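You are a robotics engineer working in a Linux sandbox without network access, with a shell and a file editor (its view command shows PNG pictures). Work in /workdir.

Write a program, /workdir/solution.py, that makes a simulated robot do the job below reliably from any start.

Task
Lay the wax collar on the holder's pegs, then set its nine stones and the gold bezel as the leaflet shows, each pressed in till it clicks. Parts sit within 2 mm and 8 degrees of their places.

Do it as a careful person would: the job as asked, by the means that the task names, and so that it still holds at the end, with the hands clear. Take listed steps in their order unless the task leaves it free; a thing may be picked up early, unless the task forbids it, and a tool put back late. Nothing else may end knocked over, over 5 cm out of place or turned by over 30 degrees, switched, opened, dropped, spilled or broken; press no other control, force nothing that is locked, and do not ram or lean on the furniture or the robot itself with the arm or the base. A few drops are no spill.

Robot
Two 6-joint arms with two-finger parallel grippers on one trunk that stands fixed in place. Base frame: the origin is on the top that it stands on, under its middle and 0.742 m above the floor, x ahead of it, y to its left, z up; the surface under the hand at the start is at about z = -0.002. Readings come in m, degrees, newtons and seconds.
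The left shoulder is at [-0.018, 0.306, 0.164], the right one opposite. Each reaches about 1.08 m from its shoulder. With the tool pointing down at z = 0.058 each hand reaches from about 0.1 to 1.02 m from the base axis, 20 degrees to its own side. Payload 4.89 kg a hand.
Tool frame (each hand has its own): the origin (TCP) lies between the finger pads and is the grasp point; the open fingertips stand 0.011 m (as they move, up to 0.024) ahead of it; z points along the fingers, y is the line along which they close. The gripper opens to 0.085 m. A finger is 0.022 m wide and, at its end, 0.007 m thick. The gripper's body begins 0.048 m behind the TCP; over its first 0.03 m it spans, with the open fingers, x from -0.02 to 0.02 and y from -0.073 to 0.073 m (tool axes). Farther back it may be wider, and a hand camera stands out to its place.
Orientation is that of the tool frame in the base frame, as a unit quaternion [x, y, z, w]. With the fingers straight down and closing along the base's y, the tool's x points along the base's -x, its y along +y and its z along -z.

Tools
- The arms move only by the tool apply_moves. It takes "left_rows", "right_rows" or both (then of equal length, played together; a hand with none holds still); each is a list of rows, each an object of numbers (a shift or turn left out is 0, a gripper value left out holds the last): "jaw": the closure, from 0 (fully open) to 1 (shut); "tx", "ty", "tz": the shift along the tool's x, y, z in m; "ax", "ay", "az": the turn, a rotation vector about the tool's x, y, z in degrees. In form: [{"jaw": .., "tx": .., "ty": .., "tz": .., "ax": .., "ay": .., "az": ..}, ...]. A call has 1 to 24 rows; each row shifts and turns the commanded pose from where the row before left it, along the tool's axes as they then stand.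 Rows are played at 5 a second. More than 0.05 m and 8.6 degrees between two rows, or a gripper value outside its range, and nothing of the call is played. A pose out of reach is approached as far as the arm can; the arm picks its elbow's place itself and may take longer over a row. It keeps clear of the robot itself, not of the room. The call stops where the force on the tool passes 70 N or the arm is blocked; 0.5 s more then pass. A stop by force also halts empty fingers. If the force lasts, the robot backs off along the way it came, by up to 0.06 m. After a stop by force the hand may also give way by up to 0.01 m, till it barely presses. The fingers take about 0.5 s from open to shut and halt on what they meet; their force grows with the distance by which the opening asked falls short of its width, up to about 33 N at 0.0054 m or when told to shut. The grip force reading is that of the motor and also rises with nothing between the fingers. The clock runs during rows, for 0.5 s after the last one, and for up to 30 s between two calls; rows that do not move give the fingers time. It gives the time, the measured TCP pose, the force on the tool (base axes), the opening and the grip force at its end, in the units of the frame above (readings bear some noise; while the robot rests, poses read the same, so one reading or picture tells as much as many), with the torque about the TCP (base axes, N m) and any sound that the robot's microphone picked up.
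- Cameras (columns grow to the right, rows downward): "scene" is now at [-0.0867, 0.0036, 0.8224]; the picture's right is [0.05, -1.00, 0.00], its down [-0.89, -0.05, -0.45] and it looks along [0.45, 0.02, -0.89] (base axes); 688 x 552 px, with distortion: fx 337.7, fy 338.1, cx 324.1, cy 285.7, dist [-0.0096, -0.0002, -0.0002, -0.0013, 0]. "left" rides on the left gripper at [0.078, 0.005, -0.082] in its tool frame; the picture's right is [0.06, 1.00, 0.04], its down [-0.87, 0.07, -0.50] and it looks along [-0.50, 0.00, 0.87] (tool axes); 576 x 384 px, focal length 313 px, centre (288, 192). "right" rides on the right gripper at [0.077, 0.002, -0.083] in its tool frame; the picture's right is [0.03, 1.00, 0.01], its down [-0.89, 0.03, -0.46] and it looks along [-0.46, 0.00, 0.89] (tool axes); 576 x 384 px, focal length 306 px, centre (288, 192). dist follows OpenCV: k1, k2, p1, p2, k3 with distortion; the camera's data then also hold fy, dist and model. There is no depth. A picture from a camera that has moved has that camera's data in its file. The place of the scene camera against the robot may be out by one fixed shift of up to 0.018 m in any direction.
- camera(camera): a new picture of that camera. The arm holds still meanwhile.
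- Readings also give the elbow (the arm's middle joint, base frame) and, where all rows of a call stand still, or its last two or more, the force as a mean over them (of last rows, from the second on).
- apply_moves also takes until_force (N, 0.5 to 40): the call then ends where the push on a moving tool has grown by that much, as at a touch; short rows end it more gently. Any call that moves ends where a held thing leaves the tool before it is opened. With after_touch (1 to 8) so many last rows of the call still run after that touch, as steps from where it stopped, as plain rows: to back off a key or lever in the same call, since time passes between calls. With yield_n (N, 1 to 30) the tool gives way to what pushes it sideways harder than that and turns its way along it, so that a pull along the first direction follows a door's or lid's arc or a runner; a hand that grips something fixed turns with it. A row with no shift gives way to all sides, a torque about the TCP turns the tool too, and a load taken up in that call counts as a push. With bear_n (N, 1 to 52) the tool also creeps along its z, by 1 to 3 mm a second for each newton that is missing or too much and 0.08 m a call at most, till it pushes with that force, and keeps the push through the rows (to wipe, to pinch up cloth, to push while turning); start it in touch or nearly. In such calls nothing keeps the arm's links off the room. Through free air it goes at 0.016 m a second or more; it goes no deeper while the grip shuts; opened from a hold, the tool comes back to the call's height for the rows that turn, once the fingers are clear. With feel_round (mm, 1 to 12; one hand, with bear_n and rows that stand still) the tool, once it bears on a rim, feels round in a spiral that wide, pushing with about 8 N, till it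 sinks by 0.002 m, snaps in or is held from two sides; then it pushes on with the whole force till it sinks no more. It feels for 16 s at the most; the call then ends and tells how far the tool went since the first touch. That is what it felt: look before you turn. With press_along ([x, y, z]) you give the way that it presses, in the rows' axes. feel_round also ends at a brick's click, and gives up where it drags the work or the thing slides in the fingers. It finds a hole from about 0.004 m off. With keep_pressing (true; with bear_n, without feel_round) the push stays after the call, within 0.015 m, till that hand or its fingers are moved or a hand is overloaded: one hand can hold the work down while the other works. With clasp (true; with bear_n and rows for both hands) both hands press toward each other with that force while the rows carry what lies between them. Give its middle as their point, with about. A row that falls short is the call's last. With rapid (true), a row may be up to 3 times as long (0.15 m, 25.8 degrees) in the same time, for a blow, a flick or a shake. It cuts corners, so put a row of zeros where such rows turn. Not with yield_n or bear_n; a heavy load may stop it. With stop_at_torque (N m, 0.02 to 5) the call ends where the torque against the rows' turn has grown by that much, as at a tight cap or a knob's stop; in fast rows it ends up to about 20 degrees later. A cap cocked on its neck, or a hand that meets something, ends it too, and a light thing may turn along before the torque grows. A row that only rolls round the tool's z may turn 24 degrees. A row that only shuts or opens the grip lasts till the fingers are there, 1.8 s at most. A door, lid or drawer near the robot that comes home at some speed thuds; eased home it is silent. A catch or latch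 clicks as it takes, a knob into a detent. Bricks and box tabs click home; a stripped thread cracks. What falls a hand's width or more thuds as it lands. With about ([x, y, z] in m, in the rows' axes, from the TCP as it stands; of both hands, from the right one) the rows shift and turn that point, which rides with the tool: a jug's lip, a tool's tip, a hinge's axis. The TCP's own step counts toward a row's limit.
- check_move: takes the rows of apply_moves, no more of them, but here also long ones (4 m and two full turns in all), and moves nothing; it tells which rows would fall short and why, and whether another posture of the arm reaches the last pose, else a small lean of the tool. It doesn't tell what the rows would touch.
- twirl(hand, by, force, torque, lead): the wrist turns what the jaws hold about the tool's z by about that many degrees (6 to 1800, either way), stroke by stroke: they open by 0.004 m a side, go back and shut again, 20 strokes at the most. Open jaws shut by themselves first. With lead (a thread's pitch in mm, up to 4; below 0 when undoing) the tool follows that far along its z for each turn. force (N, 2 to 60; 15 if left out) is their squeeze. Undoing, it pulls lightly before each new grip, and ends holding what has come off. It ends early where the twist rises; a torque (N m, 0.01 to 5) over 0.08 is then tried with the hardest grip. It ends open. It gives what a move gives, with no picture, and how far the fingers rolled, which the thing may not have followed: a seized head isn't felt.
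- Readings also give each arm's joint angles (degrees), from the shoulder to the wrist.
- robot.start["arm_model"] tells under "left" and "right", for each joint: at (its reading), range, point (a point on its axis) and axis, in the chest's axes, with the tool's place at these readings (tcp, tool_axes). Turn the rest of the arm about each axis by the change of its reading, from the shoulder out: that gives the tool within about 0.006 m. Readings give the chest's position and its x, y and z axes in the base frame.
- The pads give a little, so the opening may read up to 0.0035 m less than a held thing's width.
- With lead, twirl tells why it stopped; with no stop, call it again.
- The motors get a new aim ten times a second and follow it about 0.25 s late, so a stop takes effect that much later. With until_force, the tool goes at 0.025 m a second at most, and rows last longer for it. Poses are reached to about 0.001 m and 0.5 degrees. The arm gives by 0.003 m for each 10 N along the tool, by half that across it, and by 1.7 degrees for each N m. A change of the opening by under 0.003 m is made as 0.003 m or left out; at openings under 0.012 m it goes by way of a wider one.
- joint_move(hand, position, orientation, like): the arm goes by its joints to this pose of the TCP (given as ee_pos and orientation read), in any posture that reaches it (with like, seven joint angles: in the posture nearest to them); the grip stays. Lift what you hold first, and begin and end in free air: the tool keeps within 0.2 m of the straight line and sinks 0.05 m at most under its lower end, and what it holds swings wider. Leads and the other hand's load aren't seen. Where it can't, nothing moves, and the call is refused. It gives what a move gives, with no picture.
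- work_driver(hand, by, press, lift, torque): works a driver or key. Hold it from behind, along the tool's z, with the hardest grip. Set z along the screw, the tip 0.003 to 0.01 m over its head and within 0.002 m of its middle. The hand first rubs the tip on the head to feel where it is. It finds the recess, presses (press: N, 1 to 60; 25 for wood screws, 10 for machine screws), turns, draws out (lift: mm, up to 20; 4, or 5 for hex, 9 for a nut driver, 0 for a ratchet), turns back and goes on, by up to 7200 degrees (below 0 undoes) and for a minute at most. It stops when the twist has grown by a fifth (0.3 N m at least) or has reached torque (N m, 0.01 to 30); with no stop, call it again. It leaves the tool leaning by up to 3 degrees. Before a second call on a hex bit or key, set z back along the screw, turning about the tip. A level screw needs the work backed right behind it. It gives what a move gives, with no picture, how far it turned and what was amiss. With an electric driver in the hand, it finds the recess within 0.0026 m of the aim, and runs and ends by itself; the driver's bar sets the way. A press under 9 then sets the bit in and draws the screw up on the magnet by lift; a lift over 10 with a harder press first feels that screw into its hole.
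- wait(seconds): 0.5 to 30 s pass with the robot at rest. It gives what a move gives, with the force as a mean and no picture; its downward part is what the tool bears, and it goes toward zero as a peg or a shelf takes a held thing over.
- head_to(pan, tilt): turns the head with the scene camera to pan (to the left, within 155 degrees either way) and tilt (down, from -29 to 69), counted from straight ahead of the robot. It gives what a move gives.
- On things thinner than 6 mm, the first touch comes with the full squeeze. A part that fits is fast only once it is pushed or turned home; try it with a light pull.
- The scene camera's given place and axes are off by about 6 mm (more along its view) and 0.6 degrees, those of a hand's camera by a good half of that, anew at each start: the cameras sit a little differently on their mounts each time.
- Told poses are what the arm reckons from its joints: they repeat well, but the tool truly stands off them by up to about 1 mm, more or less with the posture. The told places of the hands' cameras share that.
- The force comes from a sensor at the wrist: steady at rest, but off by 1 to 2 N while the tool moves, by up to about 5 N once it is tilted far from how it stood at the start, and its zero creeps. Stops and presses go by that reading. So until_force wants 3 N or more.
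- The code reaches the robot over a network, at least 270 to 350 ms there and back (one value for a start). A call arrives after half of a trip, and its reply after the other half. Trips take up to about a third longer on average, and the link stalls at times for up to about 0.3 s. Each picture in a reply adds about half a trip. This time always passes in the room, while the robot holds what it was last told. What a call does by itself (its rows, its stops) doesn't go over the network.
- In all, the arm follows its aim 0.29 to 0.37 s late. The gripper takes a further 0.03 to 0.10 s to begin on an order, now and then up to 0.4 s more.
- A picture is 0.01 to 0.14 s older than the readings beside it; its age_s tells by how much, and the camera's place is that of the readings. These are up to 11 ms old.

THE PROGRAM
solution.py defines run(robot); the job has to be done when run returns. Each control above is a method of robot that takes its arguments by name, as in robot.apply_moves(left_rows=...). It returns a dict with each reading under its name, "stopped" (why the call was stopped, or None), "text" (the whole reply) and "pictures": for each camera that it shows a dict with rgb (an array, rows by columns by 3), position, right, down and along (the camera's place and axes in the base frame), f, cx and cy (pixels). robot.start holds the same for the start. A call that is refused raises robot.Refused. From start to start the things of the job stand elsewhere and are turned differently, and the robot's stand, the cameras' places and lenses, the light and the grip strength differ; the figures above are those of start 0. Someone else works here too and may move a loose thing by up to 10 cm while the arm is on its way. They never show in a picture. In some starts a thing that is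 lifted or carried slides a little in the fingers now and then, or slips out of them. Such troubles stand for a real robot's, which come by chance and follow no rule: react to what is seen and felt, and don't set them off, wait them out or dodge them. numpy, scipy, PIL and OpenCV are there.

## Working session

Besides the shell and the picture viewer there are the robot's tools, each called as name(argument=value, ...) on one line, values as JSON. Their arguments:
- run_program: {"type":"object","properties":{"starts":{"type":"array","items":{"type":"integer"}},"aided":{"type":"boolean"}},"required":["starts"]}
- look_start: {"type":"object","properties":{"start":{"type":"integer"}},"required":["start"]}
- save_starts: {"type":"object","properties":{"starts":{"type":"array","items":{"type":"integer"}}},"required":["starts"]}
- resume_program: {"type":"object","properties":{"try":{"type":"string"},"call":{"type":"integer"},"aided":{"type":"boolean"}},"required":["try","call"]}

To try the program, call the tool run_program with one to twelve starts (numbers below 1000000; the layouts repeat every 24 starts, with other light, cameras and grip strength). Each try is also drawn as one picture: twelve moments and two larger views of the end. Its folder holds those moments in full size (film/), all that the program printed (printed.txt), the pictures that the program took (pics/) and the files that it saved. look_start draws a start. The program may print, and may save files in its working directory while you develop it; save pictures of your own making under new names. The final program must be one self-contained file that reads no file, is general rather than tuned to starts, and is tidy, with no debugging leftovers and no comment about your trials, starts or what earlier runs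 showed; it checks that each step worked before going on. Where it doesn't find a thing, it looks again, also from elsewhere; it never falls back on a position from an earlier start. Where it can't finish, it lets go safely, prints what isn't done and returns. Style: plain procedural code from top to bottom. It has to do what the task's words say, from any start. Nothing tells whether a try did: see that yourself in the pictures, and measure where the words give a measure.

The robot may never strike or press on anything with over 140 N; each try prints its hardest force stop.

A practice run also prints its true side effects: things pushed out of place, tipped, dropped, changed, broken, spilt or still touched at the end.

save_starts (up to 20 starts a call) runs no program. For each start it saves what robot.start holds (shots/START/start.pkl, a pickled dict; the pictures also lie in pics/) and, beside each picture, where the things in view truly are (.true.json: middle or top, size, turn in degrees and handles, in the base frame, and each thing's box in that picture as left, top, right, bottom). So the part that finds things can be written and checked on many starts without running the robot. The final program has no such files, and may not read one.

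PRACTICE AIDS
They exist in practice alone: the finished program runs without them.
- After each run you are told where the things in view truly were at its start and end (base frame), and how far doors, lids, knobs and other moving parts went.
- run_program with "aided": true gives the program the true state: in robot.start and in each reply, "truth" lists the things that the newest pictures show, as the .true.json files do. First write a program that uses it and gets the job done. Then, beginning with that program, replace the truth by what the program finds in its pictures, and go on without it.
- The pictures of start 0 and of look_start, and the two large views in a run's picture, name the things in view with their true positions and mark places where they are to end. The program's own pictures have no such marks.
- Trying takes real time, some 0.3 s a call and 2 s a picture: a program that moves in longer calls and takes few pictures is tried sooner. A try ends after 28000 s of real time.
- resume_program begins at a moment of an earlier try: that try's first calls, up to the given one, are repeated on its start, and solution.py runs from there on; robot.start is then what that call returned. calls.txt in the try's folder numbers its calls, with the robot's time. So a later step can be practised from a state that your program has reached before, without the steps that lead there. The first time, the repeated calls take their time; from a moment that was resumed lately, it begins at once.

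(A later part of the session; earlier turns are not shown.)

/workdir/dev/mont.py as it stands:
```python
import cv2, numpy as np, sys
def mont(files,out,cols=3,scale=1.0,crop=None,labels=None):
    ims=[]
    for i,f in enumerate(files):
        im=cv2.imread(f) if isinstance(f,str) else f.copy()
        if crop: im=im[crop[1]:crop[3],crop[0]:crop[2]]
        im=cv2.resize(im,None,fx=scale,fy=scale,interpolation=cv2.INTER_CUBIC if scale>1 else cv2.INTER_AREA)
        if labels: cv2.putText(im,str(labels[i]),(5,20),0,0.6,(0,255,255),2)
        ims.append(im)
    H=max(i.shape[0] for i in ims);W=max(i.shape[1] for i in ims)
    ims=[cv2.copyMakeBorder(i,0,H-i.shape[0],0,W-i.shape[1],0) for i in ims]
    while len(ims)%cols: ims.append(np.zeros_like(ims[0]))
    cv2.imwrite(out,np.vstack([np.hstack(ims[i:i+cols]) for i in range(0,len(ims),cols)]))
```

View /workdir/view/l0.png

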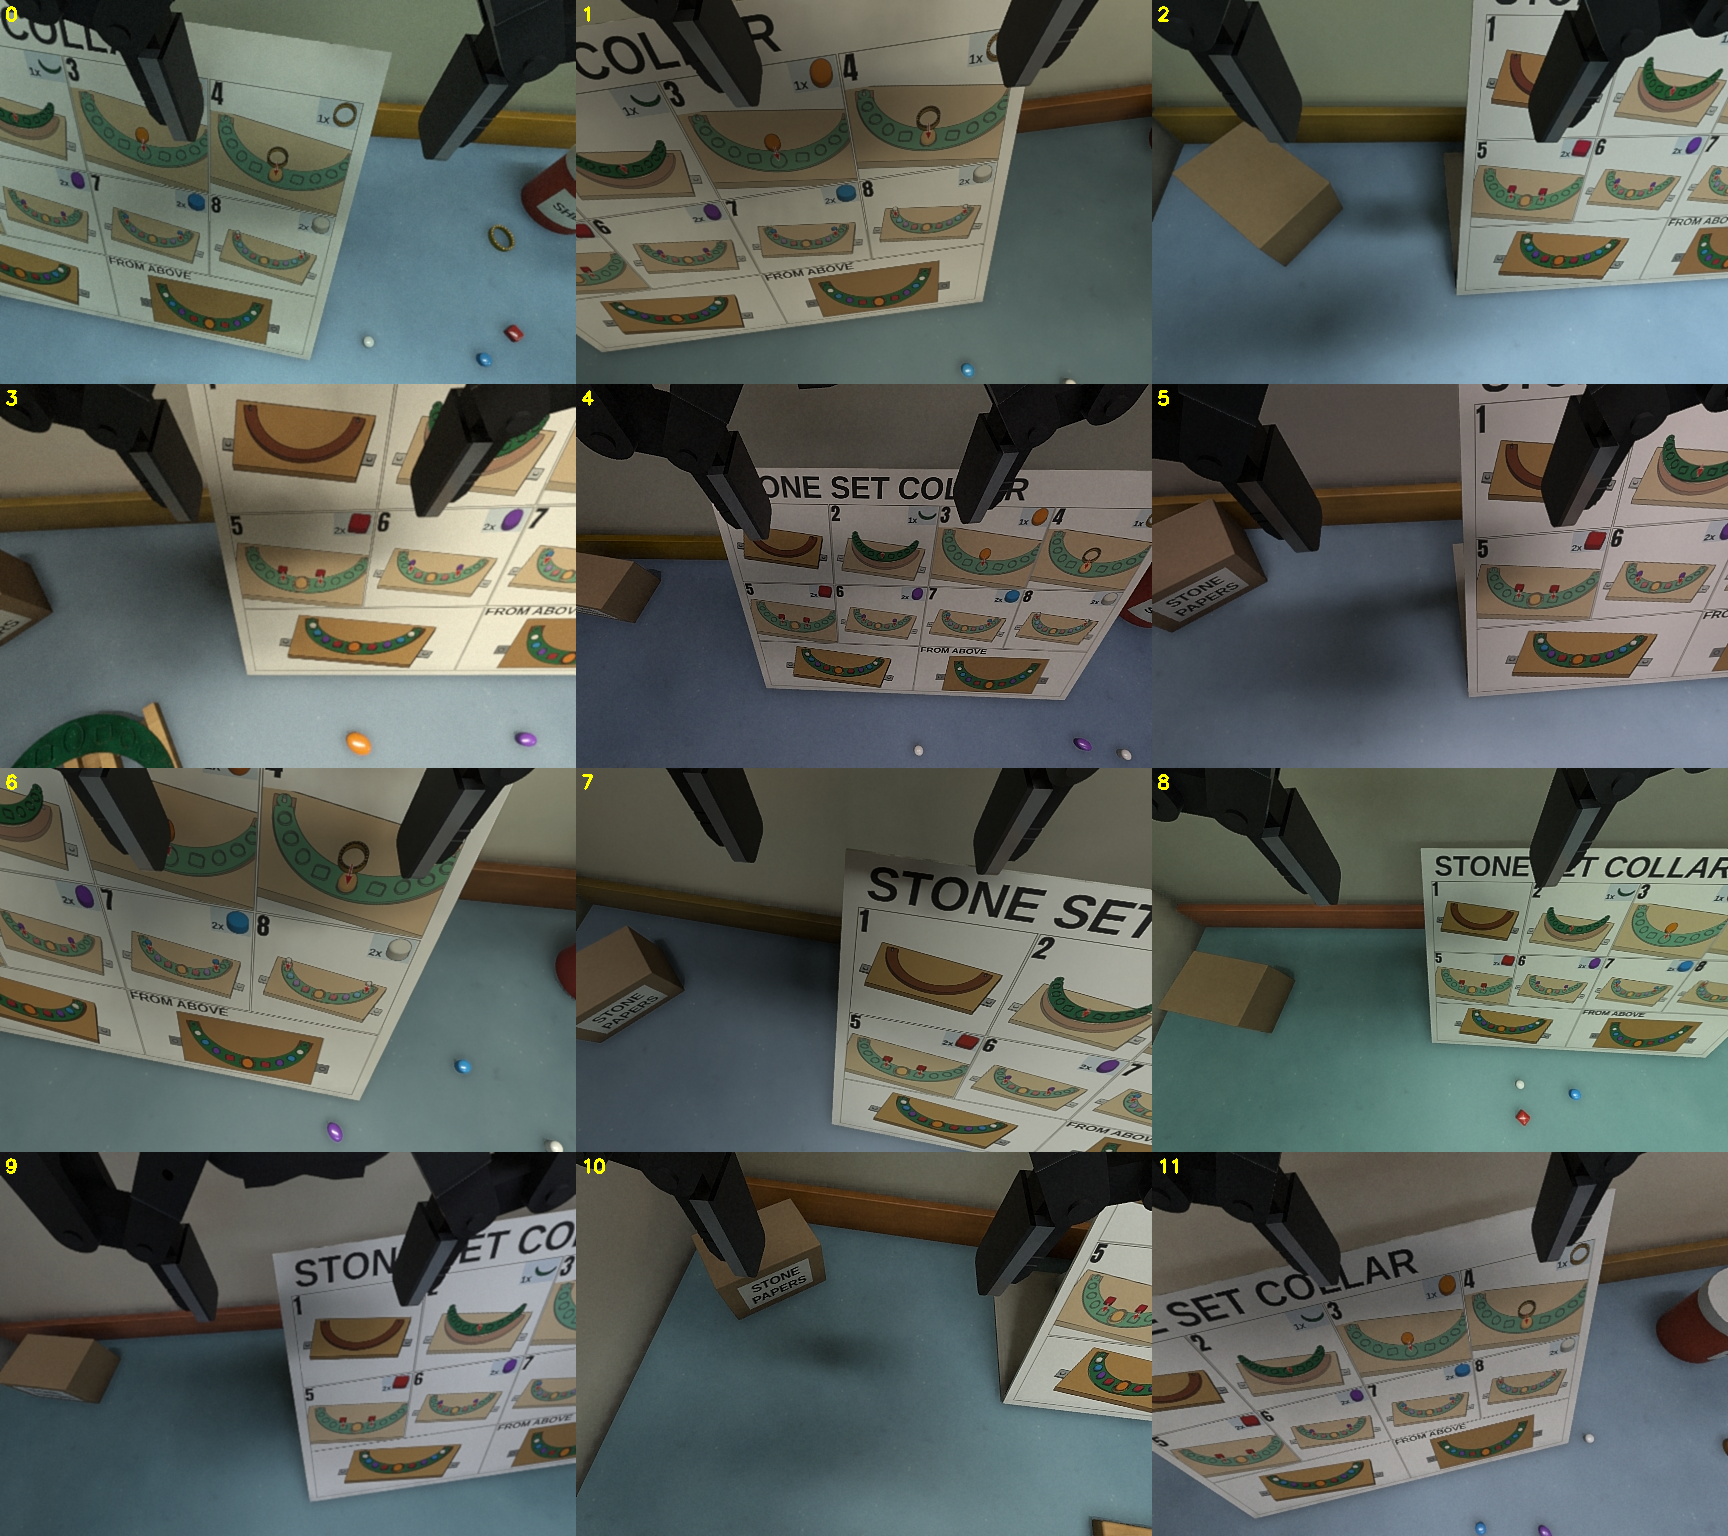

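```bash
cd /workdir && cat > dev/base.py <<'E'
import numpy as np, cv2, pickle, time, json
from scipy.spatial.transform import Rotation as Rot

S = {}
LOG = []

def down(yaw=0.0, pitch=0.0):
    return Rot.from_euler('z', yaw, degrees=True).as_matrix() @ np.diag([-1., 1, -1]) @ Rot.from_euler('y', pitch, degrees=True).as_matrix()

def pose(h):
    r = S['r']
    return np.array(r[h + '_ee_pos']), Rot.from_quat(r[h + '_orientation']).as_matrix()

def brief(h, tag=''):
    r = S['r']
    print(tag, 't', r['clock'], r[h + '_ee_pos'], r[h + '_orientation'], 'F', r[h + '_ft_force'], 'T', r[h + '_wrist_torque'], 'open', r[h + '_opening'], r[h + '_gripper_force'], 'q', r[h + '_joint angles'], r['stopped'], r.get('sound'), list(r['pictures']))

def rows_to(h, p, R, jaw=None, step=0.045, turn=8.0):
    p0, R0 = pose(h)
    rv = Rot.from_matrix(R0.T @ R).as_rotvec()
    n = int(max(1, np.ceil(np.linalg.norm(p - p0) / step), np.ceil(np.degrees(np.linalg.norm(rv)) / turn)))
    rows = []
    for i in range(n):
        Ri = R0 @ Rot.from_rotvec(rv * i / n).as_matrix()
        t = Ri.T @ (p - p0) / n
        a = np.degrees(rv) / n
        row = dict(tx=float(t[0]), ty=float(t[1]), tz=float(t[2]), ax=float(a[0]), ay=float(a[1]), az=float(a[2]))
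        if jaw is not None: row['jaw'] = jaw
        rows.append(row)
    return rows

def go(h, p, R, jaw=None, step=0.045, turn=8.0, **kw):
    rows = rows_to(h, np.array(p, float), R, jaw, step, turn)
    for i in range(0, len(rows), 24):
        S['r'] = S['robot'].apply_moves(**{h + '_rows': rows[i:i + 24]}, **kw)
        if S['r']['stopped']: break
    brief(h, 'go %s' % np.round(p, 4))
    return S['r']

def mv(h, rows, **kw):
    S['r'] = S['robot'].apply_moves(**{h + '_rows': rows}, **kw)
    brief(h, 'mv')
    return S['r']

def shot(c, tag=''):
    r = S['robot'].camera(camera=c)
    LOG.append((tag, c, r, {k: v for k, v in S['r'].items() if k != 'pictures'}))
    return r

def finish():
    pickle.dump(LOG, open('log.pkl', 'wb'))
E
cat dev/base.py > solution.py; cat >> solution.py <<'E'

def run(robot):
    S['robot'] = robot; S['r'] = robot.start
    print(dir(robot))
    print(robot.start.get('truth'))
    h = 'left'
    r = go(h, [0.36, 0.0, 0.30], down())
    print(r['text']); print(r.keys())
    r = shot(h); print(r['text']); print(r.keys())
    go(h, [0.30, 0.10, 0.25], down(0, 0)); shot(h)
    go(h, [0.36, 0.12, 0.20], down(0, -20)); shot(h)
    go(h, [0.30, 0.0, 0.20], down(0, 25)); r = shot(h); print(r.get('truth'))
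    go(h, [0.31, 0.0, 0.10], down(0, 25)); shot(h)
    go(h, [0.31, 0.0, 0.08], down(0, 0)); shot(h)
    go(h, [0.35, 0.08, 0.06], down(0, 0)); shot(h)
    go(h, [0.22, 0.2, 0.10], down(0, 25)); shot(h)
    go(h, [0.19, 0.22, 0.06], down(0, 0)); shot(h)
    go(h, [0.19, 0.22, 0.06], down(90, 0)); shot(h)
    go(h, [0.17, 0.22, 0.06], down(170, 0)); shot(h)
    go(h, [0.17, 0.22, 0.045], down(170, 0)); shot(h)
    shot('scene')
    h = 'right'
    go(h, [0.338, -0.301, 0.1], down()); shot(h)
    go(h, [0.338, -0.301, 0.04], down()); shot(h)
    go(h, [0.338, -0.301, 0.02], down()); shot(h)
    go(h, [0.338, -0.301, 0.05], down())
    go(h, [0.44, -0.27, 0.05], down()); shot(h)
    go(h, [0.449, -0.284, 0.025], down()); shot(h)
    go(h, [0.449, -0.284, 0.05], down())
    go(h, [0.564, -0.30, 0.05], down()); shot(h)
    go(h, [0.564, -0.30, 0.02], down()); shot(h)
    go(h, [0.50, -0.30, 0.08], down())
    for j in (0.25, 0.5, 0.75, 0.85, 1.0):
        mv(h, [dict(jaw=j)]); shot(h)
    r = go(h, [0.50, -0.30, 0.0], down(), until_force=4); print(r['text']); shot(h)
    r = mv(h, [dict(tz=0.0)]*2); print(r['text'])
    mv(h, [dict(tz=-0.001)])
    mv(h, [dict(tz=-0.001)])
    mv(h, [dict(tz=-0.001)])
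    mv(h, [dict(tz=-0.001)])
    mv(h, [dict(tz=-0.001)])
    mv(h, [dict(tz=-0.04)])
    print(robot.check_move(right_rows=[dict(tx=0.45, ty=0.05)]))
    print(robot.check_move(right_rows=[dict(az=100), dict(az=100)]))
    print(robot.check_move(right_rows=[dict(tx=0.1)]))
    finish()
E
```

```text
(no output)
```

run_program(starts=[0], aided=true)

```text
start 0: the program ran to its end; ended at 69 s after 64 calls; force stops 0; side effects: none; picture: runs/004_start0/film.png
truly, at the start (base frame, m): wax collar model middle [0.194, 0.22, 0.015], turned -87.0 degrees; large oval stone middle [0.338, -0.301, 0.01], turned 32.0 degrees; square stone middle [0.198, -0.231, 0.003], turned -154.0 degrees; square stone middle [0.449, -0.284, 0.003], turned -54.0 degrees; small oval stone middle [0.209, -0.11, 0.003], turned 107.0 degrees; small oval stone middle [0.128, -0.207, 0.003], turned -35.0 degrees; round stone middle [0.421, -0.243, 0.003], turned -153.0 degrees; small round stone middle [0.429, -0.12, 0.003], turned -3.0 degrees; beaded bezel middle [0.564, -0.302, 0.002], turned 96.0 degrees; leaflet middle [0.527, 0.138, 0.13], turned -97.0 degrees; shellac jar middle [0.619, -0.39, 0.049], turned -99.0 degrees; stone sorting board middle [0.318, -0.275, 0.001], turned -84.0 degrees
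truly, at the end (base frame, m): wax collar model middle [0.194, 0.22, 0.015], turned -87.0 degrees; large oval stone middle [0.338, -0.301, 0.01], turned 32.0 degrees; square stone middle [0.198, -0.231, 0.003], turned -154.0 degrees; square stone middle [0.449, -0.284, 0.003], turned -54.0 degrees; small oval stone middle [0.209, -0.11, 0.003], turned 107.0 degrees; small oval stone middle [0.128, -0.207, 0.003], turned -35.0 degrees; round stone middle [0.421, -0.243, 0.003], turned -153.0 degrees; beaded bezel middle [0.564, -0.302, 0.002], turned 96.0 degrees; model rest middle [0.191, 0.224, 0.005], turned -101.0 degrees; shellac jar middle [0.619, -0.39, 0.049], turned -99.0 degrees; stone sorting board middle [0.318, -0.275, 0.001], turned -84.0 degrees; leaflet middle [0.527, 0.138, 0.13], turned -97.0 degrees
oot_top_z': [-0.002, 0.006]}, {'name': 'model rest', 'centre': [0.191, 0.224, 0.005], 'size': [0.163, 0.104, 0.014], 'yaw': -101.0, 'tilt': 0, 'foot_top_z': [-0.002, 0.012]}, {'name': 'shellac jar', 'centre': [0.619, -0.39, 0.049], 'size': [0.089, 0.089, 0.101], 'yaw': -99.0, 'tilt': 0, 'foot_top_z': [-0.002, 0.099]}, {'name': 'stone sorting board', 'centre': [0.318, -0.275, 0.001], 'size': [0.187, 0.139, 0.006], 'yaw': -84.0, 'tilt': 0, 'foot_top_z': [-0.002, 0.004]}, {'name': 'leaflet', 'centre': [0.527, 0.138, 0.13], 'size': [0.416, 0.191, 0.263], 'yaw': -97.0, 'tilt': 0, 'foot_top_z': [-0.002, 0.261]}], 'pictures': {}}
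{'stopped': None, 'text': 'every row is in reach', 'every row is in reach': '', 'truth': [{'name': 'wax collar model', 'centre': [0.194, 0.22, 0.015], 'size': [0.189, 0.1, 0.007], 'yaw': -87.0, 'tilt': 0, 'foot_top_z': [0.012, 0.018]}, {'name': 'large oval stone', 'centre': [0.338, -0.301, 0.01], 'size': [0.018, 0.025, 0.012], 'yaw': 32.0, 'tilt': 0, 'foot_top_z': [0.004, 0.016]}, {'name': 'square stone', 'centre': [0.198, -0.231, 0.003], 'size': [0.014, 0.014, 0.01], 'yaw': -154.0, 'tilt': 0, 'foot_top_z': [-0.002, 0.009]}, {'name': 'square stone', 'centre': [0.449, -0.284, 0.003], 'size': [0.014, 0.014, 0.01], 'yaw': -54.0, 'tilt': 0, 'foot_top_z': [-0.002, 0.009]}, {'name': 'small oval stone', 'centre': [0.209, -0.11, 0.003], 'size': [0.012, 0.016, 0.01], 'yaw': 107.0, 'tilt': 0, 'foot_top_z': [-0.002, 0.009]}, {'name': 'small oval stone', 'centre': [0.128, -0.207, 0.003], 'size': [0.012, 0.016, 0.01], 'yaw': -35.0, 'tilt': 0, 'foot_top_z': [-0.002, 0.009]}, {'name': 'round stone', 'centre': [0.421, -0.243, 0.003], 'size': [0.013, 0.013, 0.01], 'yaw': -153.0, 'tilt': 0, 'foot_top_z': [-0.002, 0.009]}, {'name': 'beaded bezel', 'centre': [0.564, -0.302, 0.002], 'size': [0.028, 0.035, 0.007], 'yaw': 96.0, 'tilt': 0, 'foot_top_z': [-0.002, 0.006]}, {'name': 'model rest', 'centre': [0.191, 0.224, 0.005], 'size': [0.163, 0.104, 0.014], 'yaw': -101.0, 'tilt': 0, 'foot_top_z': [-0.002, 0.012]}, {'name': 'shellac jar', 'centre': [0.619, -0.39, 0.049], 'size': [0.089, 0.089, 0.101], 'yaw': -99.0, 'tilt': 0, 'foot_top_z': [-0.002, 0.099]}, {'name': 'stone sorting board', 'centre': [0.318, -0.275, 0.001], 'size': [0.187, 0.139, 0.006], 'yaw': -84.0, 'tilt': 0, 'foot_top_z': [-0.002, 0.004]}, {'name': 'leaflet', 'centre': [0.527, 0.138, 0.13], 'size': [0.416, 0.191, 0.263], 'yaw':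 -97.0, 'tilt': 0, 'foot_top_z': [-0.002, 0.261]}], 'pictures': {}}
```

```bash
cd /workdir; ls runs/004_start0 runs/004_start0/pics | head -90 | tr '\n' ' '; cut -c1-420 runs/004_start0/printed.txt; head -20 runs/004_start0/calls.txt
```

```text
runs/004_start0: calls.txt film film.png log.pkl pics printed.txt solution.py  runs/004_start0/pics: 000_left.json 000_left.png 000_right.json 000_right.png 000_scene.json 000_scene.png 002_left.json 002_left.png 004_left.json 004_left.png 007_left.json 007_left.png 009_left.json 009_left.png 011_left.json 011_left.png 014_left.json 014_left.png 016_left.json 016_left.png 019_left.json 019_left.png 021_left.json 021_left.png 024_left.json 024_left.png 026_left.json 026_left.png 028_left.json 028_left.png 030_scene.json 030_scene.png 032_right.json 032_right.png 034_right.json 034_right.png 037_right.json 037_right.png 040_right.json 040_right.png 042_right.json 042_right.png 046_right.json 046_right.png 048_right.json 048_right.png 052_right.json 052_right.png 054_right.json 054_right.png 057_right.json 057_right.png 059_right.json 059_right.png 061_right.json 061_right.png 064_right.json 064_right.png ['Refused', '__class__', '__copy__', '__deepcopy__', '__delattr__', '__dict__', '__dir__', '__doc__', '__eq__', '__firstlineno__', '__format__', '__ge__', '__getattr__', '__getattribute__', '__getstate__', '__gt__', '__hash__', '__init__', '__init_subclass__', '__le__', '__lt__', '__module__', '__ne__', '__new__', '__reduce__', '__reduce_ex__', '__repr__', '__setattr__', '__sizeof__', '__static_attributes__', '__str_
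[{'name': 'wax collar model', 'centre': [0.194, 0.22, 0.015], 'size': [0.189, 0.1, 0.007], 'yaw': -87.0, 'tilt': 0, 'foot_top_z': [0.012, 0.018]}, {'name': 'large oval stone', 'centre': [0.338, -0.301, 0.01], 'size': [0.018, 0.025, 0.012], 'yaw': 32.0, 'tilt': 0, 'foot_top_z': [0.004, 0.016]}, {'name': 'square stone', 'centre': [0.198, -0.231, 0.003], 'size': [0.014, 0.014, 0.01], 'yaw': -154.0, 'tilt': 0, 'foot_top_
go [0.36 0.   0.3 ] t 1.4 [0.3602, -0.0, 0.3003] [0.0, 1.0, -0.001, 0.002] F [0.3, -0.1, 0.3] T [0.03, 0.03, 0.0] open 0.0853 0.1 q [39.5, 1.2, 0.0, 95.7, 97.1, 90.1, 39.5] None None []
clock: 1.4
left_ee_pos: [0.3602, -0.0, 0.3003]
left_orientation: [0.0, 1.0, -0.001, 0.002]
left_ft_force: [0.3, -0.1, 0.3]
left_wrist_torque: [0.03, 0.03, 0.0]
left_opening: 0.0853
left_gripper_force: 0.1
left_joint angles: [39.5, 1.2, 0.0, 95.7, 97.1, 90.1, 39.5]
left_elbow: [0.062, 0.4092, 0.5889]
right_ee_pos: [0.4639, -0.4248, 0.3346]
right_orientation: [0.001, 1.0, 0.0, 0.001]
right_ft_force: [-0.3, 0.2, 0.0]
right_wrist_torque: [-0.04, -0.04, 0.0]
right_opening: 0.0853
right_gripper_force: 0.2
right_joint angles: [-20.1, -15.2, 0.0, 104.8, 89.7, 90.0, -20.0]
right_elbow: [-0.0418, -0.3751, 0.5741]
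left joints allow a turn about the tool's z of: [210.0, -130.0]
chest position: [0.0001, 0.0001, 0.1641]
chest axes: [[1.0, 0.0001, 0.0], [-0.0001, 1.0, 0.0], [0.0, 0.0, 1.0]]
head pan, tilt: [2.9, 63.4]
dict_keys(['stopped', 'text', 'clock', 'left_ee_pos', 'left_orientation', 'left_ft_force', 'left_wrist_torque', 'left_opening', 'left_gripper_force', 'left_joint angles', 'left_elbow', 'right_ee_pos', 'right_orientation', 'right_ft_force', 'right_wrist_torque', 'right_opening', 'right_gripper_force', 'right_joint angles', 'right_elbow', "left joints allow a turn about the tool's z of", 'chest position', 'chest axes',
taken
dict_keys(['stopped', 'text', 'taken', 'truth', 'pictures'])
go [0.3  0.1  0.25] t 3.5 [0.2991, 0.1003, 0.2503] [0.0, 1.0, -0.002, 0.001] F [-0.1, 0.1, 0.7] T [0.0, -0.03, 0.0] open 0.0853 0.0 q [33.5, -14.7, 0.0, 117.0, 102.4, 89.9, 33.5] None None []
go [0.36 0.12 0.2 ] t 5.5 [0.3599, 0.1199, 0.2003] [0.0, 0.986, 0.005, 0.169] F [0.0, -0.7, -0.3] T [0.1, -0.05, 0.07] open 0.0853 0.1 q [33.1, -13.2, 0.0, 130.0, 133.1, 101.0, 31.5] None None []
go [0.3 0.  0.2] t 8.1 [0.3007, -0.0002, 0.2005] [0.002, 0.977, 0.0, -0.212] F [-0.9, 1.2, 0.5] T [-0.2, -0.11, 0.05] open 0.0853 0.1 q [36.6, 8.1, 0.0, 101.2, 89.2, 75.7, 33.9] None None []
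[{'name': 'wax collar model', 'centre': [0.194, 0.22, 0.015], 'size': [0.189, 0.1, 0.007], 'yaw': -87.0, 'tilt': 0, 'foot_top_z': [0.012, 0.018]}, {'name': 'large oval stone', 'centre': [0.338, -0.301, 0.01], 'size': [0.018, 0.025, 0.012], 'yaw': 32.0, 'tilt': 0, 'foot_top_z': [0.004, 0.016]}, {'name': 'square stone', 'centre': [0.198, -0.231, 0.003], 'size': [0.014, 0.014, 0.01], 'yaw': -154.0, 'tilt': 0, 'foot_top_
go [0.31 0.   0.1 ] t 10.2 [0.3091, -0.0001, 0.0994] [0.0, 0.976, -0.002, -0.218] F [-0.9, 0.9, 0.4] T [-0.14, -0.12, 0.04] open 0.0853 0.0 q [35.8, 15.4, 0.0, 108.7, 103.3, 75.4, 33.2] None None []
go [0.31 0.   0.08] t 12.5 [0.3099, 0.0002, 0.0808] [-0.002, 1.0, -0.003, 0.0] F [0.1, -0.1, 0.1] T [0.02, 0.0, 0.0] open 0.0853 0.0 q [43.2, 10.2, 0.0, 121.3, 131.7, 89.8, 43.4] None None []
go [0.35 0.08 0.06] t 14.5 [0.35, 0.0801, 0.0595] [0.003, 1.0, 0.003, -0.003] F [-0.4, -0.5, 0.2] T [0.07, -0.06, 0.0] open 0.0853 0.2 q [32.2, 7.7, 0.0, 128.5, 135.8, 90.1, 31.9] None None []
go [0.22 0.2  0.1 ] t 16.9 [0.2197, 0.1987, 0.0993] [-0.002, 0.977, -0.004, -0.213] F [-0.8, 1.0, 0.5] T [-0.15, -0.1, 0.03] open 0.0853 0.0 q [16.9, -14.4, 0.0, 137.9, 100.0, 82.6, 15.6] None None []
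go [0.19 0.22 0.06] t 19.2 [0.1901, 0.2212, 0.0601] [0.0, 1.0, 0.004, -0.001] F [0.3, 0.5, 0.6] T [-0.09, 0.04, 0.01] open 0.0853 0.1 q [23.0, -31.9, 0.0, 156.4, 124.3, 90.4, 22.9] None None []
go [0.19 0.22 0.06] t 23.0 [0.1899, 0.2201, 0.06] [0.708, -0.706, 0.002, 0.001] F [0.0, 0.2, 0.4] T [-0.04, -0.01, -0.01] open 0.0853 0.1 q [22.5, -32.3, 0.0, 156.7, 124.5, 89.8, 112.6] None None []
go [0.17 0.22 0.06] t 26.3 [0.175, 0.221, 0.0606] [0.969, -0.248, 0.001, -0.002] F [-0.1, 0.3, 0.3] T [-0.03, -0.02, 0.0] open 0.0853 0.0 q [24.5, -35.1, 0.0, 157.3, 122.2, 90.2, 175.8] None None []
go [0.17  0.22  0.045] t 27.9 [0.176, 0.2231, 0.0594] [0.971, -0.24, -0.002, 0.002] F [0.1, 0.3, 0.3] T [-0.04, -0.01, 0.0] open 0.0853 0.0 q [23.2, -35.6, 0.0, 157.6, 121.8, 89.7, 175.4] None None []
go [ 0.338 -0.301  0.1  ] t 31.2 [0.3371, -0.3011, 0.1001] [0.001, 1.0, -0.001, 0.001] F [0.3, -0.4, 0.4] T [0.07, 0.04, 0.01] open 0.0853 0.2 q [-3.1, -21.6, 0.0, 145.3, 123.7, 90.1, -3.0] None None []
go [ 0.338 -0.301  0.04 ] t 33.0 [0.3381, -0.3008, 0.0402] [0.001, 1.0, 0.0, 0.0] F [0.3, -0.4, 0.4] T [0.05, 0.03, 0.0] open 0.0853 0.1 q [-3.1, -11.2, 0.0, 150.9, 139.7, 90.0, -3.0] None None []
go [ 0.338 -0.301  0.02 ] t 34.6 [0.3375, -0.3007, 0.0197] [-0.004, 1.0, 0.0, -0.004] F [-0.1, -0.5, 0.4] T [0.07, -0.02, 0.01] open 0.0853 0.1 q [-3.0, -6.5, 0.0, 152.2, 145.3, 90.0, -3.5] None None []
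go [ 0.338 -0.301  0.05 ] t 36.3 [0.3384, -0.3013, 0.0499] [0.001, 1.0, 0.0, 0.002] F [0.2, -0.2, -0.1] T [0.02, 0.05, 0.0] open 0.0853 0.1 q [-3.2, -13.3, 0.0, 150.1, 137.0, 90.0, -3.1] None None []
go [ 0.44 -0.27  0.05] t 38.0 [0.4402, -0.2699, 0.0501] [0.0, 1.0, 0.0, 0.001] F [0.0, -0.3, -0.1] T [0.02, 0.0, 0.01] open 0.0853 0.0 q [2.4, 3.9, 0.0, 135.1, 139.1, 90.0, 2.5] None None []
go [ 0.449 -0.284  0.025] t 39.6 [0.4491, -0.2837, 0.0252] [0.001, 1.0, 0.001, -0.001] F [0.1, 0.4, 0.3] T [-0.07, 0.02, 0.0] open 0.0853 0.0 q [0.3, 8.2, 0.0, 135.9, 144.0, 89.9, 0.3] None None []
go [ 0.449 -0.284  0.05 ] t 41.2 [0.4484, -0.2847, 0.0502] [0.001, 1.0, 0.001, -0.001] F [0.4, -0.7, -0.5] T [0.09, 0.07, 0.01] open 0.0853 0.1 q [0.1, 4.2, 0.0, 134.7, 138.8, 89.9, 0.2] None None []
go [ 0.564 -0.3    0.05 ] t 42.8 [0.5645, -0.2997, 0.05] [-0.003, 1.0, 0.001, -0.001] F [0.1, -0.5, 0.2] T [0.06, 0.04, -0.01] open 0.0853 0.1 q [-1.6, 17.1, 0.0, 118.0, 135.0, 89.9, -2.0] None None []
go [ 0.564 -0.3    0.02 ] t 44.4 [0.564, -0.2997, 0.0207] [0.001, 1.0, 0.001, 0.0] F [-0.1, -0.6, 0.4] T [0.07, -0.01, 0.03] open 0.0853 0.1 q [-1.6, 20.4, 0.0, 119.6, 140.0, 89.9, -1.5] None None []
go [ 0.5  -0.3   0.08] t 46.2 [0.4998, -0.3003, 0.0791] [0.001, 1.0, -0.003, 0.003] F [0.3, -0.5, -0.1] T [0.08, 0.05, -0.01] open 0.0853 0.0 q [-1.6, 6.3, 0.0, 126.4, 133.0, 90.4, -1.5] None None []
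mv t 47.6 [0.5001, -0.3002, 0.0789] [0.001, 1.0, -0.003, 0.001] F [0.4, -0.3, 0.2] T [0.05, 0.07, -0.01] open 0.064 0.1 q [-1.6, 6.4, 0.0, 126.2, 132.8, 90.4, -1.5] None None []
mv t 49.4 [0.5001, -0.3002, 0.0789] [0.001, 1.0, -0.003, 0.001] F [0.5, -0.1, 0.0] T [0.03, 0.08, -0.01] open 0.042 0.0 q [-1.6, 6.4, 0.0, 126.2, 132.8, 90.4, -1.5] None None []
mv t 51.2 [0.5001, -0.3002, 0.0789] [0.001, 1.0, -0.003, 0.001] F [0.5, -0.3, 0.1] T [0.04, 0.09, -0.01] open 0.0211 0.0 q [-1.6, 6.4, 0.0, 126.2, 132.8, 90.4, -1.5] None None []
mv t 53.1 [0.5001, -0.3002, 0.0789] [0.001, 1.0, -0.003, 0.001] F [0.4, -0.5, 0.1] T [0.07, 0.06, -0.01] open 0.0132 0.0 q [-1.6, 6.4, 0.0, 126.2, 132.8, 90.4, -1.5] None None []
mv t 54.9 [0.5001, -0.3002, 0.0789] [0.001, 1.0, -0.003, 0.001] F [0.6, -0.4, 0.2] T [0.04, 0.09, -0.01] open 0.0 24.7 q [-1.6, 6.4, 0.0, 126.2, 132.8, 90.4, -1.5] None None []
go [ 0.5 -0.3  0. ] t 59.0 [0.5005, -0.2999, 0.0221] [0.001, 1.0, 0.001, 0.0] F [0.0, 0.0, 1.3] T [-0.01, 0.0, 0.01] open 0.0 24.8 q [-1.9, 13.6, 0.0, 129.4, 143.0, 89.9, -1.8] stopped in row 2 (right hand): the force on the tool changed by as much as was asked; the commanded pose now lies on the row's line, as far along as the tool got None []
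clock: 59.0
left_ee_pos: [0.1761, 0.2231, 0.0595]
left_orientation: [0.971, -0.241, -0.001, 0.002]
left_ft_force: [0.0, 0.4, 0.3]
left_wrist_torque: [-0.05, -0.02, 0.0]
left_opening: 0.0853
left_gripper_force: 0.0
left_joint angles: [23.3, -35.6, 0.0, 157.6, 121.8, 89.7, 175.4]
left_elbow: [-0.1699, 0.511, 0.5101]
right_ee_pos: [0.5005, -0.2999, 0.0221]
right_orientation: [0.001, 1.0, 0.001, 0.0]
right_ft_force: [0.0, 0.0, 1.3]
right_wrist_torque: [-0.01, 0.0, 0.01]
right_opening: 0.0
right_gripper_force: 24.8
right_joint angles: [-1.9, 13.6, 0.0, 129.4, 143.0, 89.9, -1.8]
right_elbow: [0.1601, -0.4159, 0.577]
right joints allow a turn about the tool's z of: [170.0, -170.0]
chest position: [0.0001, 0.0001, 0.1641]
chest axes: [[1.0, 0.0, 0.0], [0.0, 1.0, 0.0], [0.0, 0.0, 1.0]]
head pan, tilt: [2.9, 63.4]
stopped in row 2 (right hand): the force on the tool changed by as much as was asked; the commanded pose now lies on the row's line, as far along as the tool got
mv t 60.8 [0.5004, -0.3, 0.0222] [0.001, 1.0, 0.001, 0.001] F [0.1, 0.0, 0.9] T [-0.01, 0.02, 0.02] open 0.0 25.3 q [-1.9, 13.6, 0.0, 129.4, 143.0, 89.9, -1.7] None None []
clock: 60.8
left_ee_pos: [0.1761, 0.2231, 0.0595]
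left_orientation: [0.971, -0.241, -0.001, 0.002]
left_ft_force: [0.1, 0.5, 0.3]
left_mean force: [0.06, 0.34, 0.3]
left_wrist_torque: [-0.07, -0.01, 0.0]
left_opening: 0.0853
left_gripper_force: 0.1
left_joint angles: [23.3, -35.6, 0.0, 157.6, 121.8, 89.7, 175.4]
left_elbow: [-0.1699, 0.511, 0.5101]
right_ee_pos: [0.5004, -0.3, 0.0222]
right_orientation: [0.001, 1.0, 0.001, 0.001]
right_ft_force: [0.1, 0.0, 0.9]
right_mean force: [0.05, -0.14, 0.82]
right_wrist_torque: [-0.01, 0.02, 0.02]
right_opening: 0.0
right_gripper_force: 25.3
right_joint angles: [-1.9, 13.6, 0.0, 129.4, 143.0, 89.9, -1.7]
right_elbow: [0.1601, -0.4159, 0.577]
right joints allow a turn about the tool's z of: [170.0, -170.0]
chest position: [0.0001, 0.0001, 0.1641]
chest axes: [[1.0, 0.0, 0.0], [0.0, 1.0, 0.0], [0.0, 0.0, 1.0]]
head pan, tilt: [2.9, 63.4]
mv t 61.9 [0.5005, -0.3, 0.0232] [0.001, 1.0, 0.001, 0.001] F [-0.4, 0.0, 0.4] T [-0.01, -0.06, 0.0] open 0.0 24.7 q [-1.9, 13.4, 0.0, 129.3, 142.8, 89.9, -1.7] None None []
mv t 63.1 [0.5003, -0.2998, 0.0242] [0.001, 1.0, 0.001, 0.001] F [0.0, -0.3, 0.3] T [0.03, 0.01, 0.0] open 0.0 25.3 q [-1.9, 13.3, 0.0, 129.3, 142.7, 89.9, -1.7] None None []
mv t 64.2 [0.5003, -0.3001, 0.0252] [0.001, 1.0, 0.001, 0.001] F [0.6, -0.4, 0.6] T [0.05, 0.1, 0.01] open 0.0 25.9 q [-1.9, 13.2, 0.0, 129.2, 142.5, 89.9, -1.7] None None []
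mv t 65.4 [0.5003, -0.3, 0.0261] [0.001, 1.0, 0.001, 0.001] F [0.7, -0.6, 0.4] T [0.08, 0.09, 0.0] open 0.0 25.3 q [-1.9, 13.0, 0.0, 129.2, 142.3, 89.9, -1.7] None None []
mv t 66.5 [0.5002, -0.3001, 0.0271] [0.001, 1.0, 0.001, 0.001] F [0.2, -0.6, 0.0] T [0.08, 0.03, 0.0] open 0.0 25.4 q [-1.9, 12.9, 0.0, 129.2, 142.1, 89.9, -1.7] None None []
mv t 67.7 [0.4995, -0.3001, 0.0672] [0.001, 1.0, 0.001, 0.001] F [0.3, -0.3, -0.1] T [0.04, 0.04, -0.01] open 0.0 25.1 q [-1.9, 7.6, 0.0, 127.1, 134.9, 89.9, -1.8] None None []
{'stopped': None, 'text': "right hand would fall short: row 1 (row 1: the arm would meet the robot's body; short by 0.185 m and 0.0 degrees; no clear posture reaches the last pose from here; it does with the tool turned by [-15.0, 0.0, 0.0] degrees about the base axes)", 'right hand would fall short': "row 1 (row 1: the arm would meet the robot's body; short by 0.185 m and 0.0 degrees; no clear posture reaches the la
{'stopped': None, 'text': 'right hand would fall short: row 2 (row 2: joint 6 at its end (1 is at the shoulder); short by 0.001 m and 23.0 degrees; another posture of the arm reaches the last pose)', 'right hand would fall short': 'row 2 (row 2: joint 6 at its end (1 is at the shoulder); short by 0.001 m and 23.0 degrees; another posture of the arm reaches the last pose)', 'truth': [{'name': 'wax collar model', 'cent
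{'stopped': None, 'text': 'every row is in reach', 'every row is in reach': '', 'truth': [{'name': 'wax collar model', 'centre': [0.194, 0.22, 0.015], 'size': [0.189, 0.1, 0.007], 'yaw': -87.0, 'tilt': 0, 'foot_top_z': [0.012, 0.018]}, {'name': 'large oval stone', 'centre': [0.338, -0.301, 0.01], 'size': [0.018, 0.025, 0.012], 'yaw': 32.0, 'tilt': 0, 'foot_top_z': [0.004, 0.016]}, {'name': 'square stone', 'centre': [
1 1.4 s apply_moves
2 1.7 s camera
3 3.5 s apply_moves
4 3.8 s camera
5 5.5 s apply_moves
6 5.8 s camera
7 8.1 s apply_moves
8 8.4 s camera
9 10.2 s apply_moves
10 10.6 s camera
11 12.5 s apply_moves
12 12.8 s camera
13 14.5 s apply_moves
14 14.8 s camera
15 16.9 s apply_moves
16 17.2 s camera
17 19.2 s apply_moves
18 19.5 s camera
19 23.0 s apply_moves
20 23.3 s camera
```

View /workdir/runs/004_start0/film.png

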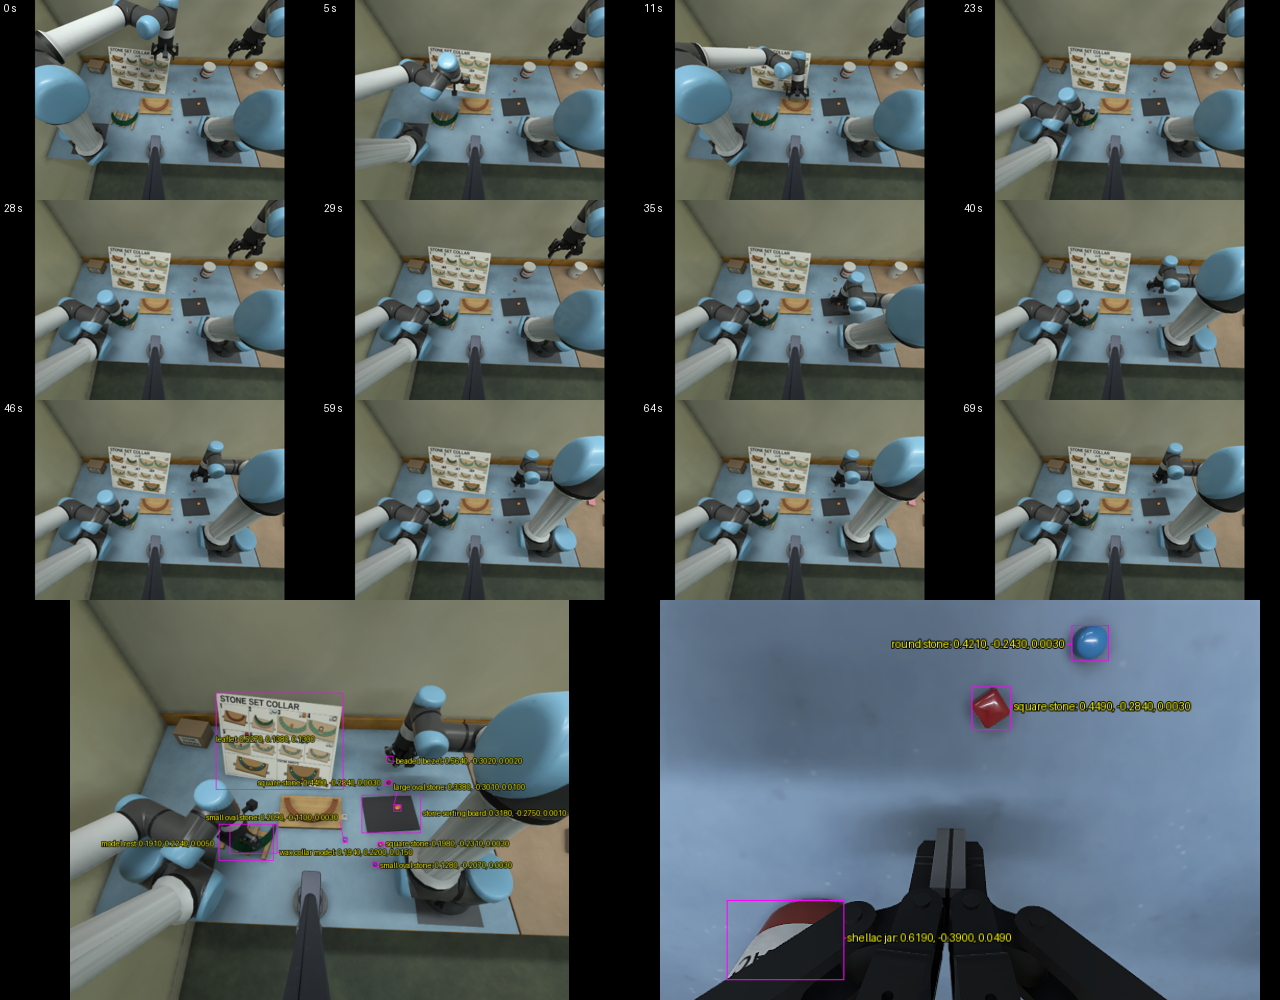

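```bash
cd /workdir/dev && python3 -c "
from mont import *
import glob
f=sorted(glob.glob('../runs/004_start0/pics/*_left.png'))[1:]
mont(f,f'../view/a.png',3,1.0,labels=[x[-12:] for x in f])
f=sorted(glob.glob('../runs/004_start0/pics/*_right.png'))[1:13]
mont(f,f'../view/b.png',3,1.0,labels=[x[-13:] for x in f])
"
```

```text
(no output)
```

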